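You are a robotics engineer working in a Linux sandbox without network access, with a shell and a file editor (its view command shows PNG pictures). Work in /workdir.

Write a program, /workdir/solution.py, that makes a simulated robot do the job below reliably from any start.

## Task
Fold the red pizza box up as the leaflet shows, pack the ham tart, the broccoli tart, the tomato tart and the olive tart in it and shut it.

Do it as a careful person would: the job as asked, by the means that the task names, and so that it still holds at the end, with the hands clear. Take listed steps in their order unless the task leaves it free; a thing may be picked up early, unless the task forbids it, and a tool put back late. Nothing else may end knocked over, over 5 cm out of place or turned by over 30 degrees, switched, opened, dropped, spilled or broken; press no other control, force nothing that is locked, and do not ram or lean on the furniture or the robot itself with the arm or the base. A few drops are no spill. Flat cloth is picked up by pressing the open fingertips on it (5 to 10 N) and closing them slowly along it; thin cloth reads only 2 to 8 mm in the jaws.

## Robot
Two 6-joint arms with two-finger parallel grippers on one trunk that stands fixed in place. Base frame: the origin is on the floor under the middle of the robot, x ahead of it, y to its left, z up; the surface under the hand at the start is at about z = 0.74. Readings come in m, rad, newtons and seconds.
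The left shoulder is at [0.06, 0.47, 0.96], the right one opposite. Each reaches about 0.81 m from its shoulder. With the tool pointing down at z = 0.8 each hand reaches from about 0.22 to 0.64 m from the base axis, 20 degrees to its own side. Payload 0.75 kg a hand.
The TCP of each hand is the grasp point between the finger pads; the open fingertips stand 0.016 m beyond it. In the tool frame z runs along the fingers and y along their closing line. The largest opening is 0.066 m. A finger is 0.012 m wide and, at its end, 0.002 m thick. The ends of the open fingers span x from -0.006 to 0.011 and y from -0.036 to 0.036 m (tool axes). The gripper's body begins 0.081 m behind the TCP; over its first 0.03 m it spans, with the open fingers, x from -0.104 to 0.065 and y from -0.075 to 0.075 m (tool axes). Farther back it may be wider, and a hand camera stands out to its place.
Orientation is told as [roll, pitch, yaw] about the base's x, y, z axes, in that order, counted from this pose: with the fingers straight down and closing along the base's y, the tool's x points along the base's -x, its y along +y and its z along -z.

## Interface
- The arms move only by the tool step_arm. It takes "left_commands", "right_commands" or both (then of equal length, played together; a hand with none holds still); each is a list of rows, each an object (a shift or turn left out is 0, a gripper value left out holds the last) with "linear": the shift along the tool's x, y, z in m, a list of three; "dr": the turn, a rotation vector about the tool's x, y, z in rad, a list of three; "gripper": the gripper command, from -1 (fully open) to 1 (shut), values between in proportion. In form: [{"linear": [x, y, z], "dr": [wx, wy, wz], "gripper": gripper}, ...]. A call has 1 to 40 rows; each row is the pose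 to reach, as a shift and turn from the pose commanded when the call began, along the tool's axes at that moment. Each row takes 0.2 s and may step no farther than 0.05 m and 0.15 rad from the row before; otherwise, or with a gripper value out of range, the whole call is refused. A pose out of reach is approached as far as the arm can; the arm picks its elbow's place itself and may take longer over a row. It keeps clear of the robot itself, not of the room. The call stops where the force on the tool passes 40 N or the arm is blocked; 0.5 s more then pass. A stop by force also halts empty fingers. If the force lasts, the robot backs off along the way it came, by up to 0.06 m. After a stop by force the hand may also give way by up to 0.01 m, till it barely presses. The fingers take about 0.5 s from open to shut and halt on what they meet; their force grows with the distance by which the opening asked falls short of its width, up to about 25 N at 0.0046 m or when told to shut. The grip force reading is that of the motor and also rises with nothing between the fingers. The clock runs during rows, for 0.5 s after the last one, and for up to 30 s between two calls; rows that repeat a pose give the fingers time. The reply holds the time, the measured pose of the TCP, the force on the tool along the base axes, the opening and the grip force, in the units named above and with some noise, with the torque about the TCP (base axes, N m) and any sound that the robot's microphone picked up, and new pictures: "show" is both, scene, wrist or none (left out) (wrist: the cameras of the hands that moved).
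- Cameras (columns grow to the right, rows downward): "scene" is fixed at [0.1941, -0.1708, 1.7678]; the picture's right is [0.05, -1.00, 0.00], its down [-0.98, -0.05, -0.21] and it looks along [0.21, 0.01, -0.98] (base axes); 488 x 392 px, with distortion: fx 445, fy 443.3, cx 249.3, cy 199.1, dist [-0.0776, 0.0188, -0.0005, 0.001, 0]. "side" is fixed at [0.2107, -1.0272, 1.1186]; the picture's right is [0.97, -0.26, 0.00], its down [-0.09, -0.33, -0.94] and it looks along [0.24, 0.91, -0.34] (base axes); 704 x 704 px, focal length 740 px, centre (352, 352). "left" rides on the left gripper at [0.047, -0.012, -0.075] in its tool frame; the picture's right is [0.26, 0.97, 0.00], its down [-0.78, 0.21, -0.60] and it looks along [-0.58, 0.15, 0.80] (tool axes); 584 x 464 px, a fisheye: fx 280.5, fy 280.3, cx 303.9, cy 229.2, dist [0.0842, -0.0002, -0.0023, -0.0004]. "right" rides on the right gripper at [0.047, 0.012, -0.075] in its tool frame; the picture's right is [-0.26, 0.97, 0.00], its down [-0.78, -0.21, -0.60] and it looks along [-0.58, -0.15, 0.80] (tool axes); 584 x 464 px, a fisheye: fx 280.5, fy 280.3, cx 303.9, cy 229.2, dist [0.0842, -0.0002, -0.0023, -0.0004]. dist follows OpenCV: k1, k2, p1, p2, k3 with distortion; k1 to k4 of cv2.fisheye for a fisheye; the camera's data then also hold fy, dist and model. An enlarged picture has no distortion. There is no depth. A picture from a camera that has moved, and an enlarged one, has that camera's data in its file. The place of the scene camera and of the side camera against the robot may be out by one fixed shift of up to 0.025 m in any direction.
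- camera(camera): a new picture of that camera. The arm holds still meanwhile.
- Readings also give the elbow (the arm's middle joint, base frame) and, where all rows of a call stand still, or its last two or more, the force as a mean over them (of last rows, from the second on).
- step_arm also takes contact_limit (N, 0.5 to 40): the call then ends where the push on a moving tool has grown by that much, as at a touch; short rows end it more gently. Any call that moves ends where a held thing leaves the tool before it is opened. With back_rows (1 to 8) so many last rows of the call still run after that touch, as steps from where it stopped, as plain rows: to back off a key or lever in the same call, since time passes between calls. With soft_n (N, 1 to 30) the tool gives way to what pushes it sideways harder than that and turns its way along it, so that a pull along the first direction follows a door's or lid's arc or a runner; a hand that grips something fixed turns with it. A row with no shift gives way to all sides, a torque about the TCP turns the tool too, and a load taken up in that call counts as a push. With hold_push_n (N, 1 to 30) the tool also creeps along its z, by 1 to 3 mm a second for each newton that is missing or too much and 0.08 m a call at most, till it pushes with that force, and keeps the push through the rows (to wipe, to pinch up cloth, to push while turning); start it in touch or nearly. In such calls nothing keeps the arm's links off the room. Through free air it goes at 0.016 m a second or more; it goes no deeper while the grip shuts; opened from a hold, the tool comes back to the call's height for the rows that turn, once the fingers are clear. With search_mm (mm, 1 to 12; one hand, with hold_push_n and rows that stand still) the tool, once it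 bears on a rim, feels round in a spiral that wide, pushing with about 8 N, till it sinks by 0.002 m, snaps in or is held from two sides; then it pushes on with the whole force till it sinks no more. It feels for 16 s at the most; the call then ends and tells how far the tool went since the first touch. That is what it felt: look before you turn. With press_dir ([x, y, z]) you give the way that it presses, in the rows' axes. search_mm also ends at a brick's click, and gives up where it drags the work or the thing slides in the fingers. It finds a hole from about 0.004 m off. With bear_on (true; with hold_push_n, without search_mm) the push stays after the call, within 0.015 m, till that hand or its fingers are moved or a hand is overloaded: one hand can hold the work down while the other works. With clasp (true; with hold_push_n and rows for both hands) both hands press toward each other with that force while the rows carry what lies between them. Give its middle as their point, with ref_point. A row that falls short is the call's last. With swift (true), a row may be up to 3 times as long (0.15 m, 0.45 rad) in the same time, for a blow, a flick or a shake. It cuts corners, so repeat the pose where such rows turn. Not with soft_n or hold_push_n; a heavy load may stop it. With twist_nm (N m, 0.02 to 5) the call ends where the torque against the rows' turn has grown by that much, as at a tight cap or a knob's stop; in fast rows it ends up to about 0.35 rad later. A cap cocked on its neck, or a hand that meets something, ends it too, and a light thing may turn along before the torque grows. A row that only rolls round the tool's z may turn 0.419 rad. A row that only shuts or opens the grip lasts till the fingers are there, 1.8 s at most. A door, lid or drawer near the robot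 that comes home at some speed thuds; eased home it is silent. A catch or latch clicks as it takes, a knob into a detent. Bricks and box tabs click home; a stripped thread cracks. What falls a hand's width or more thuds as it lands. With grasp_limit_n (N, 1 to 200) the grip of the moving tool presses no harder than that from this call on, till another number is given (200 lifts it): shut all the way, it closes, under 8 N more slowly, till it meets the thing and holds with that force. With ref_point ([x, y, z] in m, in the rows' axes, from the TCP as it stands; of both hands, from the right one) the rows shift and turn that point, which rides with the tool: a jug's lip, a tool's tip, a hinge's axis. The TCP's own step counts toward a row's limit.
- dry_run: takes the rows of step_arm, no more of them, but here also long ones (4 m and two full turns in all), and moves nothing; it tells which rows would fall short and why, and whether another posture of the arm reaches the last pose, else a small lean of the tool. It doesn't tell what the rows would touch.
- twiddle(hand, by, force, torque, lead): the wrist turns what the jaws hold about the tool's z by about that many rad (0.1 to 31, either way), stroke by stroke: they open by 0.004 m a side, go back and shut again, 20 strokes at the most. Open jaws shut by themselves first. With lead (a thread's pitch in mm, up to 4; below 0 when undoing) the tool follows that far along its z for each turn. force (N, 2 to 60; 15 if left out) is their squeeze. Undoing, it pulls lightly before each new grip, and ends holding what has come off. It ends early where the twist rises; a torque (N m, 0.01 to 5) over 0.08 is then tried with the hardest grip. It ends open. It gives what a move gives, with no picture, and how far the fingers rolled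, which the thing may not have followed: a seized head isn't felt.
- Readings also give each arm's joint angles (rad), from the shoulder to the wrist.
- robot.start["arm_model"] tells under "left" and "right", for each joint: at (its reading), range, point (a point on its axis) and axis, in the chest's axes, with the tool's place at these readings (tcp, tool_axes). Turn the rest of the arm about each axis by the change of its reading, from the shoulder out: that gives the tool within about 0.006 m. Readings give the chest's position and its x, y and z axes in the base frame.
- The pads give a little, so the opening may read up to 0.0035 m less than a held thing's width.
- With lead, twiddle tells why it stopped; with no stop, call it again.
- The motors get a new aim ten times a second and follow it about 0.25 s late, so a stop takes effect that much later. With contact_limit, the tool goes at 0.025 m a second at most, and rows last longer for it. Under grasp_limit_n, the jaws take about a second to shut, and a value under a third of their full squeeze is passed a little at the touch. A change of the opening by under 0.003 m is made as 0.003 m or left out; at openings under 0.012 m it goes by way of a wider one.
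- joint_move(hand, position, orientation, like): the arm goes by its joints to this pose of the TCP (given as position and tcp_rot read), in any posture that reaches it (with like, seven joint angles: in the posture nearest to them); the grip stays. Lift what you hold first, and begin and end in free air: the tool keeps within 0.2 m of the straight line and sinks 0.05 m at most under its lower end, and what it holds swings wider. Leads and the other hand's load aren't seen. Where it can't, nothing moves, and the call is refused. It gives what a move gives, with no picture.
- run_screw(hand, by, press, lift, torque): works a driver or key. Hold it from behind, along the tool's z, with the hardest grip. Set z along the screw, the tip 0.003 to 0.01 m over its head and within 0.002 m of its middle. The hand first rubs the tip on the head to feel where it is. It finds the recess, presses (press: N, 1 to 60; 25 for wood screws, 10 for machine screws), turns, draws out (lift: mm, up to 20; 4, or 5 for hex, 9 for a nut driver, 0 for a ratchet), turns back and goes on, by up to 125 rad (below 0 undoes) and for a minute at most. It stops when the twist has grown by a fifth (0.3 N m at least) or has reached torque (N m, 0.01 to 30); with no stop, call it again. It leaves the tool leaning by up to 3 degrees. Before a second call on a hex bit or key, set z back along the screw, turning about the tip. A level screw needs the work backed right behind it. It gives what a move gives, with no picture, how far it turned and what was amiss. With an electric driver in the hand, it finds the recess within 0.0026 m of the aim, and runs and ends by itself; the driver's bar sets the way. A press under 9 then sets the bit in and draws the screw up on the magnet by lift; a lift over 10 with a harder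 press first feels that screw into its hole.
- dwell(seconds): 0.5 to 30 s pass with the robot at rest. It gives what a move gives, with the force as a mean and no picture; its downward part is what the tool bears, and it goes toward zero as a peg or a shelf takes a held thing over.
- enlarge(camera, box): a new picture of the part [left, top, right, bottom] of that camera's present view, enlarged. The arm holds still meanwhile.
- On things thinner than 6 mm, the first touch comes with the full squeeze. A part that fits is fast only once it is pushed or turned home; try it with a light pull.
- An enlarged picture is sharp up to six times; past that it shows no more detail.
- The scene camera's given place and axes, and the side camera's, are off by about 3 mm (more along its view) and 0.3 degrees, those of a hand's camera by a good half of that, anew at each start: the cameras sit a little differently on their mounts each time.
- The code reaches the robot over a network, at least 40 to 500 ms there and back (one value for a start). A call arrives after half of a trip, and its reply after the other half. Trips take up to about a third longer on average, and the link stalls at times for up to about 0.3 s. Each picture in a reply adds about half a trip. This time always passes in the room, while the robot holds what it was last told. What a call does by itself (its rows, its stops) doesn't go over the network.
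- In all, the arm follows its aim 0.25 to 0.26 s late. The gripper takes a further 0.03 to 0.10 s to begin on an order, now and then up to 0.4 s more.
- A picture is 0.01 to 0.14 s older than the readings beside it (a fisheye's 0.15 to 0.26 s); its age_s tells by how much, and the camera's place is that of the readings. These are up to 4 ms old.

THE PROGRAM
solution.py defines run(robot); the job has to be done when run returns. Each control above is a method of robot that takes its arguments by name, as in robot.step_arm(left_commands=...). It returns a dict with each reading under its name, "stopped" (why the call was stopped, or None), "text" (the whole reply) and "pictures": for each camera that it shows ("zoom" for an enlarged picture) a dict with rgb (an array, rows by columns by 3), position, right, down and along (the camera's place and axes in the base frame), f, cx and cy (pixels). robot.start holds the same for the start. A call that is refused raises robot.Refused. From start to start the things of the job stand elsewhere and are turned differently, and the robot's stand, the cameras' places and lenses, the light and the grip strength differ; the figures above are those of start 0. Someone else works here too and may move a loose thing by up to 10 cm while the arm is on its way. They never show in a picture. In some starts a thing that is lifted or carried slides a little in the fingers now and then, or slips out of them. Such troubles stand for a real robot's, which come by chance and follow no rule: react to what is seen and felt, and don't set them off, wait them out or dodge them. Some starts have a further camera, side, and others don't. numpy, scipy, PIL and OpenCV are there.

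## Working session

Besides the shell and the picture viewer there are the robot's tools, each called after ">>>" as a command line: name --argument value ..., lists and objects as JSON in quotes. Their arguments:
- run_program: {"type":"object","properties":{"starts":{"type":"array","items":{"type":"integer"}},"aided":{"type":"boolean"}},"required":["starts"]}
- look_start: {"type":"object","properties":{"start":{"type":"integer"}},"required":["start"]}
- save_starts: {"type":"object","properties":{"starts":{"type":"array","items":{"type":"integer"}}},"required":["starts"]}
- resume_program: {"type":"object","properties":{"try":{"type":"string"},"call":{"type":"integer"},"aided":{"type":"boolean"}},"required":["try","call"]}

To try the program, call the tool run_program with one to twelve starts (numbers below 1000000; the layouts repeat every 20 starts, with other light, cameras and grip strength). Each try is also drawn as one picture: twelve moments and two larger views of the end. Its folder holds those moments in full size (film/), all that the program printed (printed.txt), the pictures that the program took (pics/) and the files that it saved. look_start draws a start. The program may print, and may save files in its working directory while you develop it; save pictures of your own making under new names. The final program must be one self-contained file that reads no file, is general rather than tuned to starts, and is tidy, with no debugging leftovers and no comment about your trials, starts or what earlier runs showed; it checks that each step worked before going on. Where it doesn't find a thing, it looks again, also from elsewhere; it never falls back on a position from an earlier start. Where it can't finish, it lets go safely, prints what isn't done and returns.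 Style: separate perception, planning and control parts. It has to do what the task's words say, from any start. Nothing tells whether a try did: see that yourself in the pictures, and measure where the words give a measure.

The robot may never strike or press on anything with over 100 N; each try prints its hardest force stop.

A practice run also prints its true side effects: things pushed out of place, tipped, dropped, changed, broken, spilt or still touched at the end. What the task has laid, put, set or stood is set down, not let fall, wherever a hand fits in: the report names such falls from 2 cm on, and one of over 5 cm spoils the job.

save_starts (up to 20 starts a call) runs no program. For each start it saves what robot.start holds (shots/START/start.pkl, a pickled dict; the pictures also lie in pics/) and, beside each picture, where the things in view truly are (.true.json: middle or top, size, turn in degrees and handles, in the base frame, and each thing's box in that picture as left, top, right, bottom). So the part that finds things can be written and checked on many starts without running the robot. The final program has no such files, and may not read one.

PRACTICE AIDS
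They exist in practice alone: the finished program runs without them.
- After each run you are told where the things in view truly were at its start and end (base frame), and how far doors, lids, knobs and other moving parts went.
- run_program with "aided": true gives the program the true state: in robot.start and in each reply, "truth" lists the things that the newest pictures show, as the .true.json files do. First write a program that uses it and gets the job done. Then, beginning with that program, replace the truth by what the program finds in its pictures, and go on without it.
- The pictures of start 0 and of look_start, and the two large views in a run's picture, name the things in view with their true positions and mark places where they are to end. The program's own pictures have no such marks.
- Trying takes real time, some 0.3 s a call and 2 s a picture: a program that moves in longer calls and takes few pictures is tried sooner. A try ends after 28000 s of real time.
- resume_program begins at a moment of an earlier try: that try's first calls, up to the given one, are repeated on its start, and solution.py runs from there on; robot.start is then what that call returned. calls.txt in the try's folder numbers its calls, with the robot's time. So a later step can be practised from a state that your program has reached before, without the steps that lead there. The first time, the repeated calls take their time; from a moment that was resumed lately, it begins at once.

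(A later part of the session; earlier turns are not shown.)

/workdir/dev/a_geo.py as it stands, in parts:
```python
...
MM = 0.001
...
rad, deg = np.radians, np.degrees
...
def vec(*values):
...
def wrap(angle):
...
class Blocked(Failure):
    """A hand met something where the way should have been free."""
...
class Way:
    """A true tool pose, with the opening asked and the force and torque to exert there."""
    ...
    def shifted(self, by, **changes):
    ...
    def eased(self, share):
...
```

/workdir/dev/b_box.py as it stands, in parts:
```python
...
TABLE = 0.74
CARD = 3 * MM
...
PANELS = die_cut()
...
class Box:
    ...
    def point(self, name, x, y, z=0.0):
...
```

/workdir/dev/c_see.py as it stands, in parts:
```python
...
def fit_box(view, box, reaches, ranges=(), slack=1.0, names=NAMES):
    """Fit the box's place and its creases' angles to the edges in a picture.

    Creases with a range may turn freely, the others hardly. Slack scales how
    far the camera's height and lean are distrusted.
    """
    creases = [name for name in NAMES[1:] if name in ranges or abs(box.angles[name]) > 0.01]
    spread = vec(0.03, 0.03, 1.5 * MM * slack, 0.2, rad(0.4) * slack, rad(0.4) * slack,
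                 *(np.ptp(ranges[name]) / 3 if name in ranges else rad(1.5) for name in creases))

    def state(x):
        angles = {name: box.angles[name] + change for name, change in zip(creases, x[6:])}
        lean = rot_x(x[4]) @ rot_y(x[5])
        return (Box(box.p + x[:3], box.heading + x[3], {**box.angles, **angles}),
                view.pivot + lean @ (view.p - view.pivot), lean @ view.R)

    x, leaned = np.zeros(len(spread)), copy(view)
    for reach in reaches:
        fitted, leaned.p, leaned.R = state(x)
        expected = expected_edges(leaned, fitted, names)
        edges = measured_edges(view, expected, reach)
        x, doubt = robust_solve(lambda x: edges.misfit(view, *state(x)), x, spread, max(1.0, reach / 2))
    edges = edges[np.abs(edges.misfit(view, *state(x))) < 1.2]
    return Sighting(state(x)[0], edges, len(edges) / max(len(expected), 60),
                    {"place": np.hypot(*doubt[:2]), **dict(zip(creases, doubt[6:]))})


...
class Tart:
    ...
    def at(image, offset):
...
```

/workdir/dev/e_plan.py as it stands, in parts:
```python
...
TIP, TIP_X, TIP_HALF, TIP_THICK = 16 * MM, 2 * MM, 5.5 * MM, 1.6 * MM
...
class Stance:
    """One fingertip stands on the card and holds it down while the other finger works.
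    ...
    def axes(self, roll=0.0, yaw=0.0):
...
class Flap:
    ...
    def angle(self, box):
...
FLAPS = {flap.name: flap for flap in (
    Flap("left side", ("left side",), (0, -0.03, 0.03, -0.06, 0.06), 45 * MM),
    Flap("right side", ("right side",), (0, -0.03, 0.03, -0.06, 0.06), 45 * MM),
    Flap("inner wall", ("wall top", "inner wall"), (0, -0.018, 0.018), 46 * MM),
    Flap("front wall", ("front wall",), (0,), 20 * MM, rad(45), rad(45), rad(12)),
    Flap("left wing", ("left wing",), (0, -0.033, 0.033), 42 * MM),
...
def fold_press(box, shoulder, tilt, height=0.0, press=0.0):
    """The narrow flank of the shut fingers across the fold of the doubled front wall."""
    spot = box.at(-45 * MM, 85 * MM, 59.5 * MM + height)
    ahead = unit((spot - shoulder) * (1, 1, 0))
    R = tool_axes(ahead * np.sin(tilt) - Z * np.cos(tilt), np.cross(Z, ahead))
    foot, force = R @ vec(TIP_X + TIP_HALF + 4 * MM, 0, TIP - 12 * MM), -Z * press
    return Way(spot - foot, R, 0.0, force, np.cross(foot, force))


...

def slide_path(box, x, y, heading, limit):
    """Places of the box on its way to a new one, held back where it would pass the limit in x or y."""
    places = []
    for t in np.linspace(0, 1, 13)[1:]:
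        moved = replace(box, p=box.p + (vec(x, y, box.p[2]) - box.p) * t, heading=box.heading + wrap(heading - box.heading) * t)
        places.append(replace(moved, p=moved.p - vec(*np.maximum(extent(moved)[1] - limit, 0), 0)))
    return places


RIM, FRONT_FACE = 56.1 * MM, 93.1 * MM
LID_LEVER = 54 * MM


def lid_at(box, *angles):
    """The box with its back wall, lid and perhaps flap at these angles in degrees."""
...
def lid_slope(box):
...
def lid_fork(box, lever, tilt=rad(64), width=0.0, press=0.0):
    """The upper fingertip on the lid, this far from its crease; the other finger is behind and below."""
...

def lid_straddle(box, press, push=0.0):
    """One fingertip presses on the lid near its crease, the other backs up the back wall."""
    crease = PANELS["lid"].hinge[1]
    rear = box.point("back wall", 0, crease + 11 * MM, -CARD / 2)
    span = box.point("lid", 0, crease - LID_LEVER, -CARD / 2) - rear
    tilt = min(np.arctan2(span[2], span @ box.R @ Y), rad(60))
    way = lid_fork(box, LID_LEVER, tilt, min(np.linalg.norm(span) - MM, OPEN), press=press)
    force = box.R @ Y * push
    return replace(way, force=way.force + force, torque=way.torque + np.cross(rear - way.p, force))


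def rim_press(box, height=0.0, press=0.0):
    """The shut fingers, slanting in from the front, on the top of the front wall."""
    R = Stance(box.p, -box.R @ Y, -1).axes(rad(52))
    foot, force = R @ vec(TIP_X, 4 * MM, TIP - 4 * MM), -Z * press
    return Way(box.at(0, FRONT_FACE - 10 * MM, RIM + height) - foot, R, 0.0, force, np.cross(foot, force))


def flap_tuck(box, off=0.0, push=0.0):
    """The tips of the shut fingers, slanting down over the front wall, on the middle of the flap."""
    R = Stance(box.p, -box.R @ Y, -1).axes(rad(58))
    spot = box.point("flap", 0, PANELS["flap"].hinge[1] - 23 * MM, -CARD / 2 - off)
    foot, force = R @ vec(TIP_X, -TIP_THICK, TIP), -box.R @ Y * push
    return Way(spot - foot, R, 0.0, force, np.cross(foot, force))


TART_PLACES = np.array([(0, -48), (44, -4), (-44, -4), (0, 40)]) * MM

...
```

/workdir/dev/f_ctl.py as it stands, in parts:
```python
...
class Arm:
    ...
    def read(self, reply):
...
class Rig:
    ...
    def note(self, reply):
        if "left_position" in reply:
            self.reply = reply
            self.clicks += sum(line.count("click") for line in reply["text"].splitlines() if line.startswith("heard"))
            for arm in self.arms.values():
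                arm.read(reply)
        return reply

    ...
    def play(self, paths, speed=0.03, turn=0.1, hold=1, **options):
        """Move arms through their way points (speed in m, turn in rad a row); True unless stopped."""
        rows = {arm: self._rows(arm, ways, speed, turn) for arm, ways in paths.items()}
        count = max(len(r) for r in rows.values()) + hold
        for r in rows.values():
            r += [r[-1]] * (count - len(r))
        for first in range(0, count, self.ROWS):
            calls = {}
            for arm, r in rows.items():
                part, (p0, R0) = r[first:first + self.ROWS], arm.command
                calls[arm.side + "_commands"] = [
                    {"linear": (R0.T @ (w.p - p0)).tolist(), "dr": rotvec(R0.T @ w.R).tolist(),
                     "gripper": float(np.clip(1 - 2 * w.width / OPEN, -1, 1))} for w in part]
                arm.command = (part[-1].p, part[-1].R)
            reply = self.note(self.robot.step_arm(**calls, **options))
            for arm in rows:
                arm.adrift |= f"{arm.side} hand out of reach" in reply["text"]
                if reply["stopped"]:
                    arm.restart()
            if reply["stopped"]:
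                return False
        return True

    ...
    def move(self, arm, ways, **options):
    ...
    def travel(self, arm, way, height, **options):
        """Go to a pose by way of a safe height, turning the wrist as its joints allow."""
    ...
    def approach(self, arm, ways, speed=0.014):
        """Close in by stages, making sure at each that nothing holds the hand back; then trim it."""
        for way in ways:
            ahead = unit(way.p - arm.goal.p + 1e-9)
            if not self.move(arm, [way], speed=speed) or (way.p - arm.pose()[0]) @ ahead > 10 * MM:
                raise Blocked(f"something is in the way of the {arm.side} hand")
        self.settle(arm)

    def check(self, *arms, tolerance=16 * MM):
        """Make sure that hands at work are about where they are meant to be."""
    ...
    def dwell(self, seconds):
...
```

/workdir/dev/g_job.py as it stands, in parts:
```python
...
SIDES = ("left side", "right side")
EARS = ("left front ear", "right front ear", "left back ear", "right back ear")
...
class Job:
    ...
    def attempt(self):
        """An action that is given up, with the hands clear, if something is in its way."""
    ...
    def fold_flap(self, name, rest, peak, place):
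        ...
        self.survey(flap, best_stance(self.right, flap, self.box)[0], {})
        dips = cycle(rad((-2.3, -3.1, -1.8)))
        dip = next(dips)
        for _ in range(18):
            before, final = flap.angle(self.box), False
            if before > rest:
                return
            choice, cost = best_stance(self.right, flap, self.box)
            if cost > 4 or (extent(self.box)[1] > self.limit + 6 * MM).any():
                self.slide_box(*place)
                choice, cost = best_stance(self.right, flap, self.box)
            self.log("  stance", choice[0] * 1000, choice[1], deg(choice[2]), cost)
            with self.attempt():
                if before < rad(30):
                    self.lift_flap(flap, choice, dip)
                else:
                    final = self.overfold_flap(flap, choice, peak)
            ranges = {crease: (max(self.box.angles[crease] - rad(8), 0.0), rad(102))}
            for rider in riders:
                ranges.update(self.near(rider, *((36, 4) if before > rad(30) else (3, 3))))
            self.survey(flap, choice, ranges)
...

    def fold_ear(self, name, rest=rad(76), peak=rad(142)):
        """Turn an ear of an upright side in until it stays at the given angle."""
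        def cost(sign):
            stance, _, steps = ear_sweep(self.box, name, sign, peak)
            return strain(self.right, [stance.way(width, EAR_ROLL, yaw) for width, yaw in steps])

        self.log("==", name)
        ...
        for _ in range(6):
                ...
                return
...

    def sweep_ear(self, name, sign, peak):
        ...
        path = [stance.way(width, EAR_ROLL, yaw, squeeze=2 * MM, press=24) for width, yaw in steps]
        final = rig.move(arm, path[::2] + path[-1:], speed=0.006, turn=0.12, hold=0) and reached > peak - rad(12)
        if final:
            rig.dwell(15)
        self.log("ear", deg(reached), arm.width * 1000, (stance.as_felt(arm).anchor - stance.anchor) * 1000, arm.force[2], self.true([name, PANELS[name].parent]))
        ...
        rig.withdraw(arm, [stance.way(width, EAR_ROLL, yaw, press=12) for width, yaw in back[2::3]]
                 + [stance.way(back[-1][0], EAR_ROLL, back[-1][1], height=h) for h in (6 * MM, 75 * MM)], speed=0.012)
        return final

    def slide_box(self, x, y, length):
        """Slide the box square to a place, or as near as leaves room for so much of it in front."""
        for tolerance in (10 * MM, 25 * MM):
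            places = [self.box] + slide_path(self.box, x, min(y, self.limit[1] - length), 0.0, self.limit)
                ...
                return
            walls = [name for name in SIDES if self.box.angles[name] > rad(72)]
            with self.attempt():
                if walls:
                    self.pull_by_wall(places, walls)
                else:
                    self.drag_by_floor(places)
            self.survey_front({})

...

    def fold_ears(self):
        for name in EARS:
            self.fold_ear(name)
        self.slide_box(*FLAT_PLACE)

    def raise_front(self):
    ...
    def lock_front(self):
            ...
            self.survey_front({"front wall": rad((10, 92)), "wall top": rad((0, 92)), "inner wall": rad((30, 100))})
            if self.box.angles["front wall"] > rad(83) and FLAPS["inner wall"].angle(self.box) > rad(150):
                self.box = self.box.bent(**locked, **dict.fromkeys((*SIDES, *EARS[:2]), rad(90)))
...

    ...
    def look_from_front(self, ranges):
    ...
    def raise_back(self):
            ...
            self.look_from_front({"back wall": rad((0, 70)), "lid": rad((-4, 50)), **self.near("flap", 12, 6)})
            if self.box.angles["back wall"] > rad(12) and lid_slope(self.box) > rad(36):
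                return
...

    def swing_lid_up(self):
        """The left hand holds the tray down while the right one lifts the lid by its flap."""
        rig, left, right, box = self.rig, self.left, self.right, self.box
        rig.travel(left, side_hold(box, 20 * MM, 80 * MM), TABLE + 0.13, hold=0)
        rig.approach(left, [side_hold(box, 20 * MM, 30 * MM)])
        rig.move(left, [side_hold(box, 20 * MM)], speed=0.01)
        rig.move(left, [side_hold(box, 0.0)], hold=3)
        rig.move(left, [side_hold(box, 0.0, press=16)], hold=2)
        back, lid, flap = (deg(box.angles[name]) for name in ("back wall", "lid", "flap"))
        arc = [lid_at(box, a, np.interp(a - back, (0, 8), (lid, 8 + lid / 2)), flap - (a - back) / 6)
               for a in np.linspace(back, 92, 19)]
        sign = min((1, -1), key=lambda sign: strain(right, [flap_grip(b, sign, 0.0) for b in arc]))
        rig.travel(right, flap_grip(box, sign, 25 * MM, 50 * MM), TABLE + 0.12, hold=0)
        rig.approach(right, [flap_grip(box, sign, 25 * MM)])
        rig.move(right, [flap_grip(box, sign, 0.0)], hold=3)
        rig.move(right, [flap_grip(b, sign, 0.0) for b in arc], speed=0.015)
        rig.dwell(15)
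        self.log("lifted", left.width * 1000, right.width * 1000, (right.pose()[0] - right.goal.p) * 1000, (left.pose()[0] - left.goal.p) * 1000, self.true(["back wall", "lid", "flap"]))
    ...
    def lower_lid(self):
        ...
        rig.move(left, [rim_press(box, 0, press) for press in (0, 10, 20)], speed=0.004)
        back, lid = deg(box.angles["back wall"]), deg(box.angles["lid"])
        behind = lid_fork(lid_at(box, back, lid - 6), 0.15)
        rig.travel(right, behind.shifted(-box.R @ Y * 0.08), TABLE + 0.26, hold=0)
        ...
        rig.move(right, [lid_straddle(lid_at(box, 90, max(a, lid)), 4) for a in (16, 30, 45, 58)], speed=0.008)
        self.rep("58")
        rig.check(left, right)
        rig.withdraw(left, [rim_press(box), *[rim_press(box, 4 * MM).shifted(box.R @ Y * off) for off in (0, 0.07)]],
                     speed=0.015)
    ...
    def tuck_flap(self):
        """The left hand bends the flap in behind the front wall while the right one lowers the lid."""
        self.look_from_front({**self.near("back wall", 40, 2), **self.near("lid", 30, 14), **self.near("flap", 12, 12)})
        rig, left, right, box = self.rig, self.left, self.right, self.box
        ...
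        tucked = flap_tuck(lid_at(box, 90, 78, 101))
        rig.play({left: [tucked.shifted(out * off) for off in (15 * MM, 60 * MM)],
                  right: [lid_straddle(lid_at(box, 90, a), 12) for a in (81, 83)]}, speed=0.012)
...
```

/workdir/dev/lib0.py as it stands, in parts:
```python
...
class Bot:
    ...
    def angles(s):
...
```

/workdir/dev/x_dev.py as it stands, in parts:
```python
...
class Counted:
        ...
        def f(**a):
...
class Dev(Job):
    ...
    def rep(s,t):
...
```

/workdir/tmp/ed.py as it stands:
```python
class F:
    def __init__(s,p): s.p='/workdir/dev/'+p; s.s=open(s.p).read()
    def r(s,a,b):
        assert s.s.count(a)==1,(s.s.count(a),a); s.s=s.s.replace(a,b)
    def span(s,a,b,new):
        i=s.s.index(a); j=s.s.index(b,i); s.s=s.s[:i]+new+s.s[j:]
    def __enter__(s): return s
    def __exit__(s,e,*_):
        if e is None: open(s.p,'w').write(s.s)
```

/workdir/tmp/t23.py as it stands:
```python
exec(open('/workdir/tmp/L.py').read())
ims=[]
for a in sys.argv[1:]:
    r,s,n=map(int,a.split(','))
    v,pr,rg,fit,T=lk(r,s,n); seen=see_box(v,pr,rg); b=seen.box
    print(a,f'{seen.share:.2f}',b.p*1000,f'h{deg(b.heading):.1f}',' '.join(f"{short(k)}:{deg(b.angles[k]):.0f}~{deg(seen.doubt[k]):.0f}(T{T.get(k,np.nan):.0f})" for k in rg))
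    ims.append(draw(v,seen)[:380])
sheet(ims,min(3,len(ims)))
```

```bash
cd /workdir && python3 - <<'EOF'
exec(open('tmp/ed.py').read())
with F('f_ctl.py') as f:
    f.r('''            for arm in rows:
                arm.adrift |=''','''            for arm in self.arms.values():
                arm.adrift |=''')
    f.r('''> 10 * MM:
                raise Blocked''','''> 10 * MM:
                arm.adrift = True
                raise Blocked''')
with F('c_see.py') as f:
    f.r("len(edges) / max(len(expected), 60)","(~edges.valleys).sum() / max((~expected.valleys).sum(), 50)")
with F('e_plan.py') as f:
    f.r("box.at(-45 * MM, 85 * MM","box.at(-52 * MM, 85 * MM")
    f.span('def flap_tuck','TART_PLACES','''def flap_tuck(box, lever, width, off=0.0, push=0.0):
    """The upper fingertip on the flap, this far from its crease. Only its pad grips, so that needs the fingers apart."""
    R = Stance(box.p, -box.R @ Y, -1).axes(rad(58))
    spot = box.point("flap", 0, PANELS["flap"].hinge[1] - lever, -CARD / 2 - off)
    foot, force = R @ vec(TIP_X, -width / 2 - MM, TIP), -box.R @ Y * push
    return Way(spot - foot, R, width, force, np.cross(foot, force))


''')
    f.r("LID_LEVER = 54 * MM\n","")
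    f.r("def lid_straddle(box, press, push=0.0)","def lid_straddle(box, press, push=0.0, lever=54 * MM)")
    f.s=f.s.replace("LID_LEVER","lever")
with F('g_job.py') as f:
    f.r("self.limit + 6 * MM","self.limit + 15 * MM")
    f.span('        for tolerance in (10 * MM, 25 * MM):','            with self.attempt():','''        walls = [name for name in SIDES if self.box.angles[name] > rad(72)]
        for tolerance in (10 * MM, 25 * MM):
            turn = -self.box.heading if walls else 0.0
            places = [self.box] + slide_path(self.box, x, min(y, self.limit[1] - length), turn, self.limit)
            if np.linalg.norm(places[-1].p - self.box.p) < tolerance and abs(turn) < 5 * tolerance:
                return
''')
    f.r("def fold_ear(self, name, rest=rad(76), peak=rad(142)):","def fold_ear(self, name, rest, peak=rad(142)):")
    f.r("reached > peak - rad(12)\n        if final:\n            rig.dwell(15)","reached > peak - rad(12)\n        if final:\n            rig.dwell(15)")
    f.r("height=h) for h in (6 * MM, 75 * MM)], speed=0.012)\n        return final","height=h) for h in (6 * MM, 75 * MM)], speed=0.012)\n        return final and reached > peak - rad(2)")
    f.r('''    def fold_ears(self):
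        for name in EARS:
            self.fold_ear(name)
''','''    def fold_ears(self):
        """A back ear that stands out far would jam the back wall as that comes up."""
        for name, rest in zip(EARS, rad((77, 77, 81, 81))):
            self.fold_ear(name, rest)
''')
    f.r('self.box.angles["front wall"] > rad(83) and FLAPS["inner wall"].angle(self.box) > rad(150)','self.box.angles["front wall"] > rad(76) and FLAPS["inner wall"].angle(self.box) > rad(145)')
    f.r('''            if self.box.angles["back wall"] > rad(12) and lid_slope(self.box) > rad(36):''','''            if self.box.angles["back wall"] > rad(20):''')
    f.span('        behind = lid_fork(lid_at(box, back, lid - 6)','        self.rep("58")','''        start, *stages = raising_stages(box)
        rig.travel(right, start.shifted(-box.R @ Y * 0.08), TABLE + 0.26, hold=0)
        rig.approach(right, [start], speed=0.03)
        for ways in stages:
            rig.move(right, ways, speed=0.01)
            self.rep("fork")
            rig.check(left, right)
''')
    f.r('''        self.rep("58")
        rig.check(left, right)
''','')
    f.r('''        back, lid = deg(box.angles["back wall"]), deg(box.angles["lid"])
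        start,''','''        start,''')
    f.span('''        self.look_from_front({**self.near("back wall", 40, 2)''','''        rig.play({left: [tucked''','''        rig, left, right, box = self.rig, self.left, self.right, self.box
        self.look_from_front({**self.near("back wall", 40, 1), **self.near("lid", 30, 14), **self.near("flap", 12, 12)})
        if lid_slope(self.box) < rad(150) or np.linalg.norm(self.box.p - box.p) > 14 * MM:
            raise Blocked("the lid hasn't come down")
        out, rest = box.R @ Y, deg(self.box.angles["flap"])
        near = flap_tuck(lid_at(box, 90, 69, rest), 31 * MM, 30 * MM, off=15 * MM)
        rig.approach(left, [near.shifted(out * 0.03), near], speed=0.02)
        for lid, flap, lever, width, push, press in ((69, rest, 31, 30, 0, 4), (69, 66, 31, 30, 1, 4), (69, 82, 31, 30, 2, 4),
                                                     (69, 96, 31, 22, 2, 4), (70, 103, 29, 0, 2, 4), (73, 103, 26, 0, 2, 5),
                                                     (76, 101, 24, 0, 2, 7), (78, 99, 23, 0, 2, 9)):
            rig.play({left: [flap_tuck(lid_at(box, 90, lid, max(flap, rest)), lever * MM, width * MM, push=push)],
                      right: [lid_straddle(lid_at(box, 90, lid), press, 2 * push)]}, speed=0.005)
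            self.rep(f"{lid} {flap:.0f}")
        tucked = left.goal.eased(0)
''')
with F('e_plan.py') as f:
    f.r("def slide_path(box, x, y, heading, limit):","def slide_path(box, x, y, turn, limit):")
    f.r("wrap(heading - box.heading) * t","wrap(turn) * t")
    f.r('def rim_press(','''def raising_stages(box):
    """A pose behind the lid, and then paths that stand the back wall up and bring the lid well over.

    If the lid is bent already, its wings would catch on the ears: then the push has to be at its crease.
    """
    back, lid = deg(box.angles["back wall"]), deg(box.angles["lid"])
    if back > 42 and lid > 35:
        return [lid_fork(box, 6 * MM).shifted(-box.R @ Y * 15 * MM),
                *[[lid_fork(lid_at(box, max(a, back), lid), 6 * MM, press=2)] for a in (60, 74, 86)],
                [lid_straddle(lid_at(box, 90, max(lid, 58)), 2, 2, lever * MM) for lever in (20, 35, 54)]]
    return [lid_fork(lid_at(box, back, lid - 6), 0.15),
            *[[lid_fork(lid_at(box, max(a, back), max(b, lid)), lever, press=press)]
              for a, b, lever, press in ((42, 10, 0.15, 0), (55, 10, 0.14, 0), (68, 12, 0.1, 2), (80, 12, 0.07, 3))],
            [lid_straddle(lid_at(box, 90, max(a, lid)), 4) for a in (16, 30, 45, 58)]]


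def rim_press(''')
EOF
python3 tmp/t23.py 63,5,812 63,5,795 63,29,744 63,8,$(grep -m1 'fw:8[35]!90' runs/063_start8/log.txt | sed 's/.*saw#\([0-9]*\).*/\1/') 63,5,$(grep -m1 'lbe:.*!-1' runs/063_start5/log.txt | sed 's/.*saw#\([0-9]*\).*/\1/') 63,3,764
```

```text
63,5,812 0.91 [ 387.2 -213.9  739.6] h-1.8 bw:57~4(Tnan) lid:40~2(T55) flap:56~3(T37)
63,5,795 0.72 [ 385.6 -211.8  740.7] h-1.3 bw:93~1(T90) lid:65~2(T68) flap:53~3(T50)
63,29,744 0.86 [ 386.  -209.7  738.8] h0.5 bw:85~3(Tnan) lid:96~3(T92) flap:87~18(T88)Traceback (most recent call last):
  File "/workdir/tmp/t23.py", line 4, in <module>
    r,s,n=map(int,a.split(','))
    ^^^^^
ValueError: invalid literal for int() with base 10: ''
```

View /workdir/tmp/a.png

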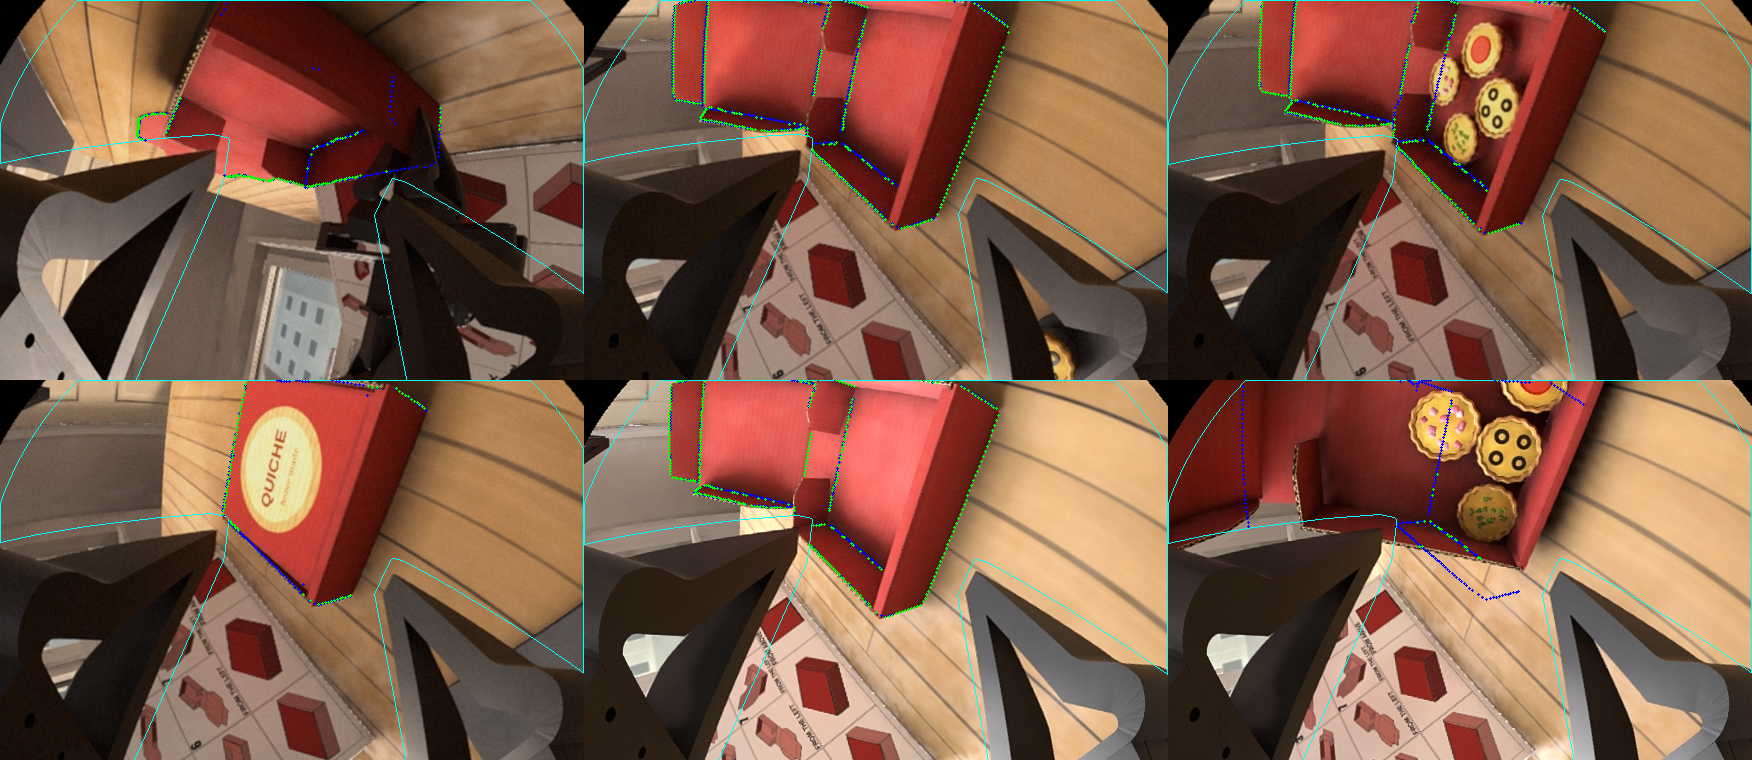

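```bash
cd /workdir && ls && wc dev/*.py && cat mk && cat dev/e25.py
```

```text
__pycache__
dev
lg
mk
old
pics
runs
shots
sim
solution.py
start0
tmp
   159    728   5274 dev/a_geo.py
   154    859   6459 dev/b_box.py
   438   2698  20723 dev/c_see.py
    23     80   1292 dev/cal0.py
    17     36    927 dev/e1.py
    26     77   1828 dev/e10.py
     3      9    143 dev/e11.py
     8     22    378 dev/e12.py
    10     30    506 dev/e13.py
    19     50   1230 dev/e14.py
    10     25    516 dev/e15.py
    34     93   2377 dev/e16.py
     8     21    489 dev/e17.py
     7     18    327 dev/e18.py
    36    125   3109 dev/e19.py
    22     57   1283 dev/e2.py
    15     44    980 dev/e20.py
    44    145   3815 dev/e21.py
    29     94   2326 dev/e22.py
    13     28    713 dev/e23.py
     6     29    316 dev/e24.py
     2      3     38 dev/e25.py
    16     43   1008 dev/e3.py
    22     63   1104 dev/e4.py
    19     56   1286 dev/e5.py
    13     37   1051 dev/e6.py
    23     65   1436 dev/e7.py
    16     51   1239 dev/e8.py
    26     84   1891 dev/e9.py
   431   3130  21274 dev/e_plan.py
   222   1126   9871 dev/f_ctl.py
   622   3750  34498 dev/g_job.py
    12     45    441 dev/h_run.py
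    33     97   1954 dev/kin0.py
    70    268   3707 dev/lib0.py
    11     35    577 dev/mont.py
    31    143   2035 dev/pin0.py
    59    158   3681 dev/vis0.py
    70    376   4889 dev/x_dev.py
  2779  14798 146991 total
#!/bin/bash
# ./mk exp.py [runs/NNN/ck_name.pkl]
cd /workdir; cat dev/[a-w]_*.py dev/x_dev.py dev/$1 > solution.py
if [ -n "$2" ]; then python3 -c "
import base64,zlib,sys
print('STATE='+repr(base64.b64encode(zlib.compress(open('$2','rb').read())).decode()))" >> solution.py; fi
python3 -m py_compile solution.py
def run(robot):
    begin(robot).do()
```

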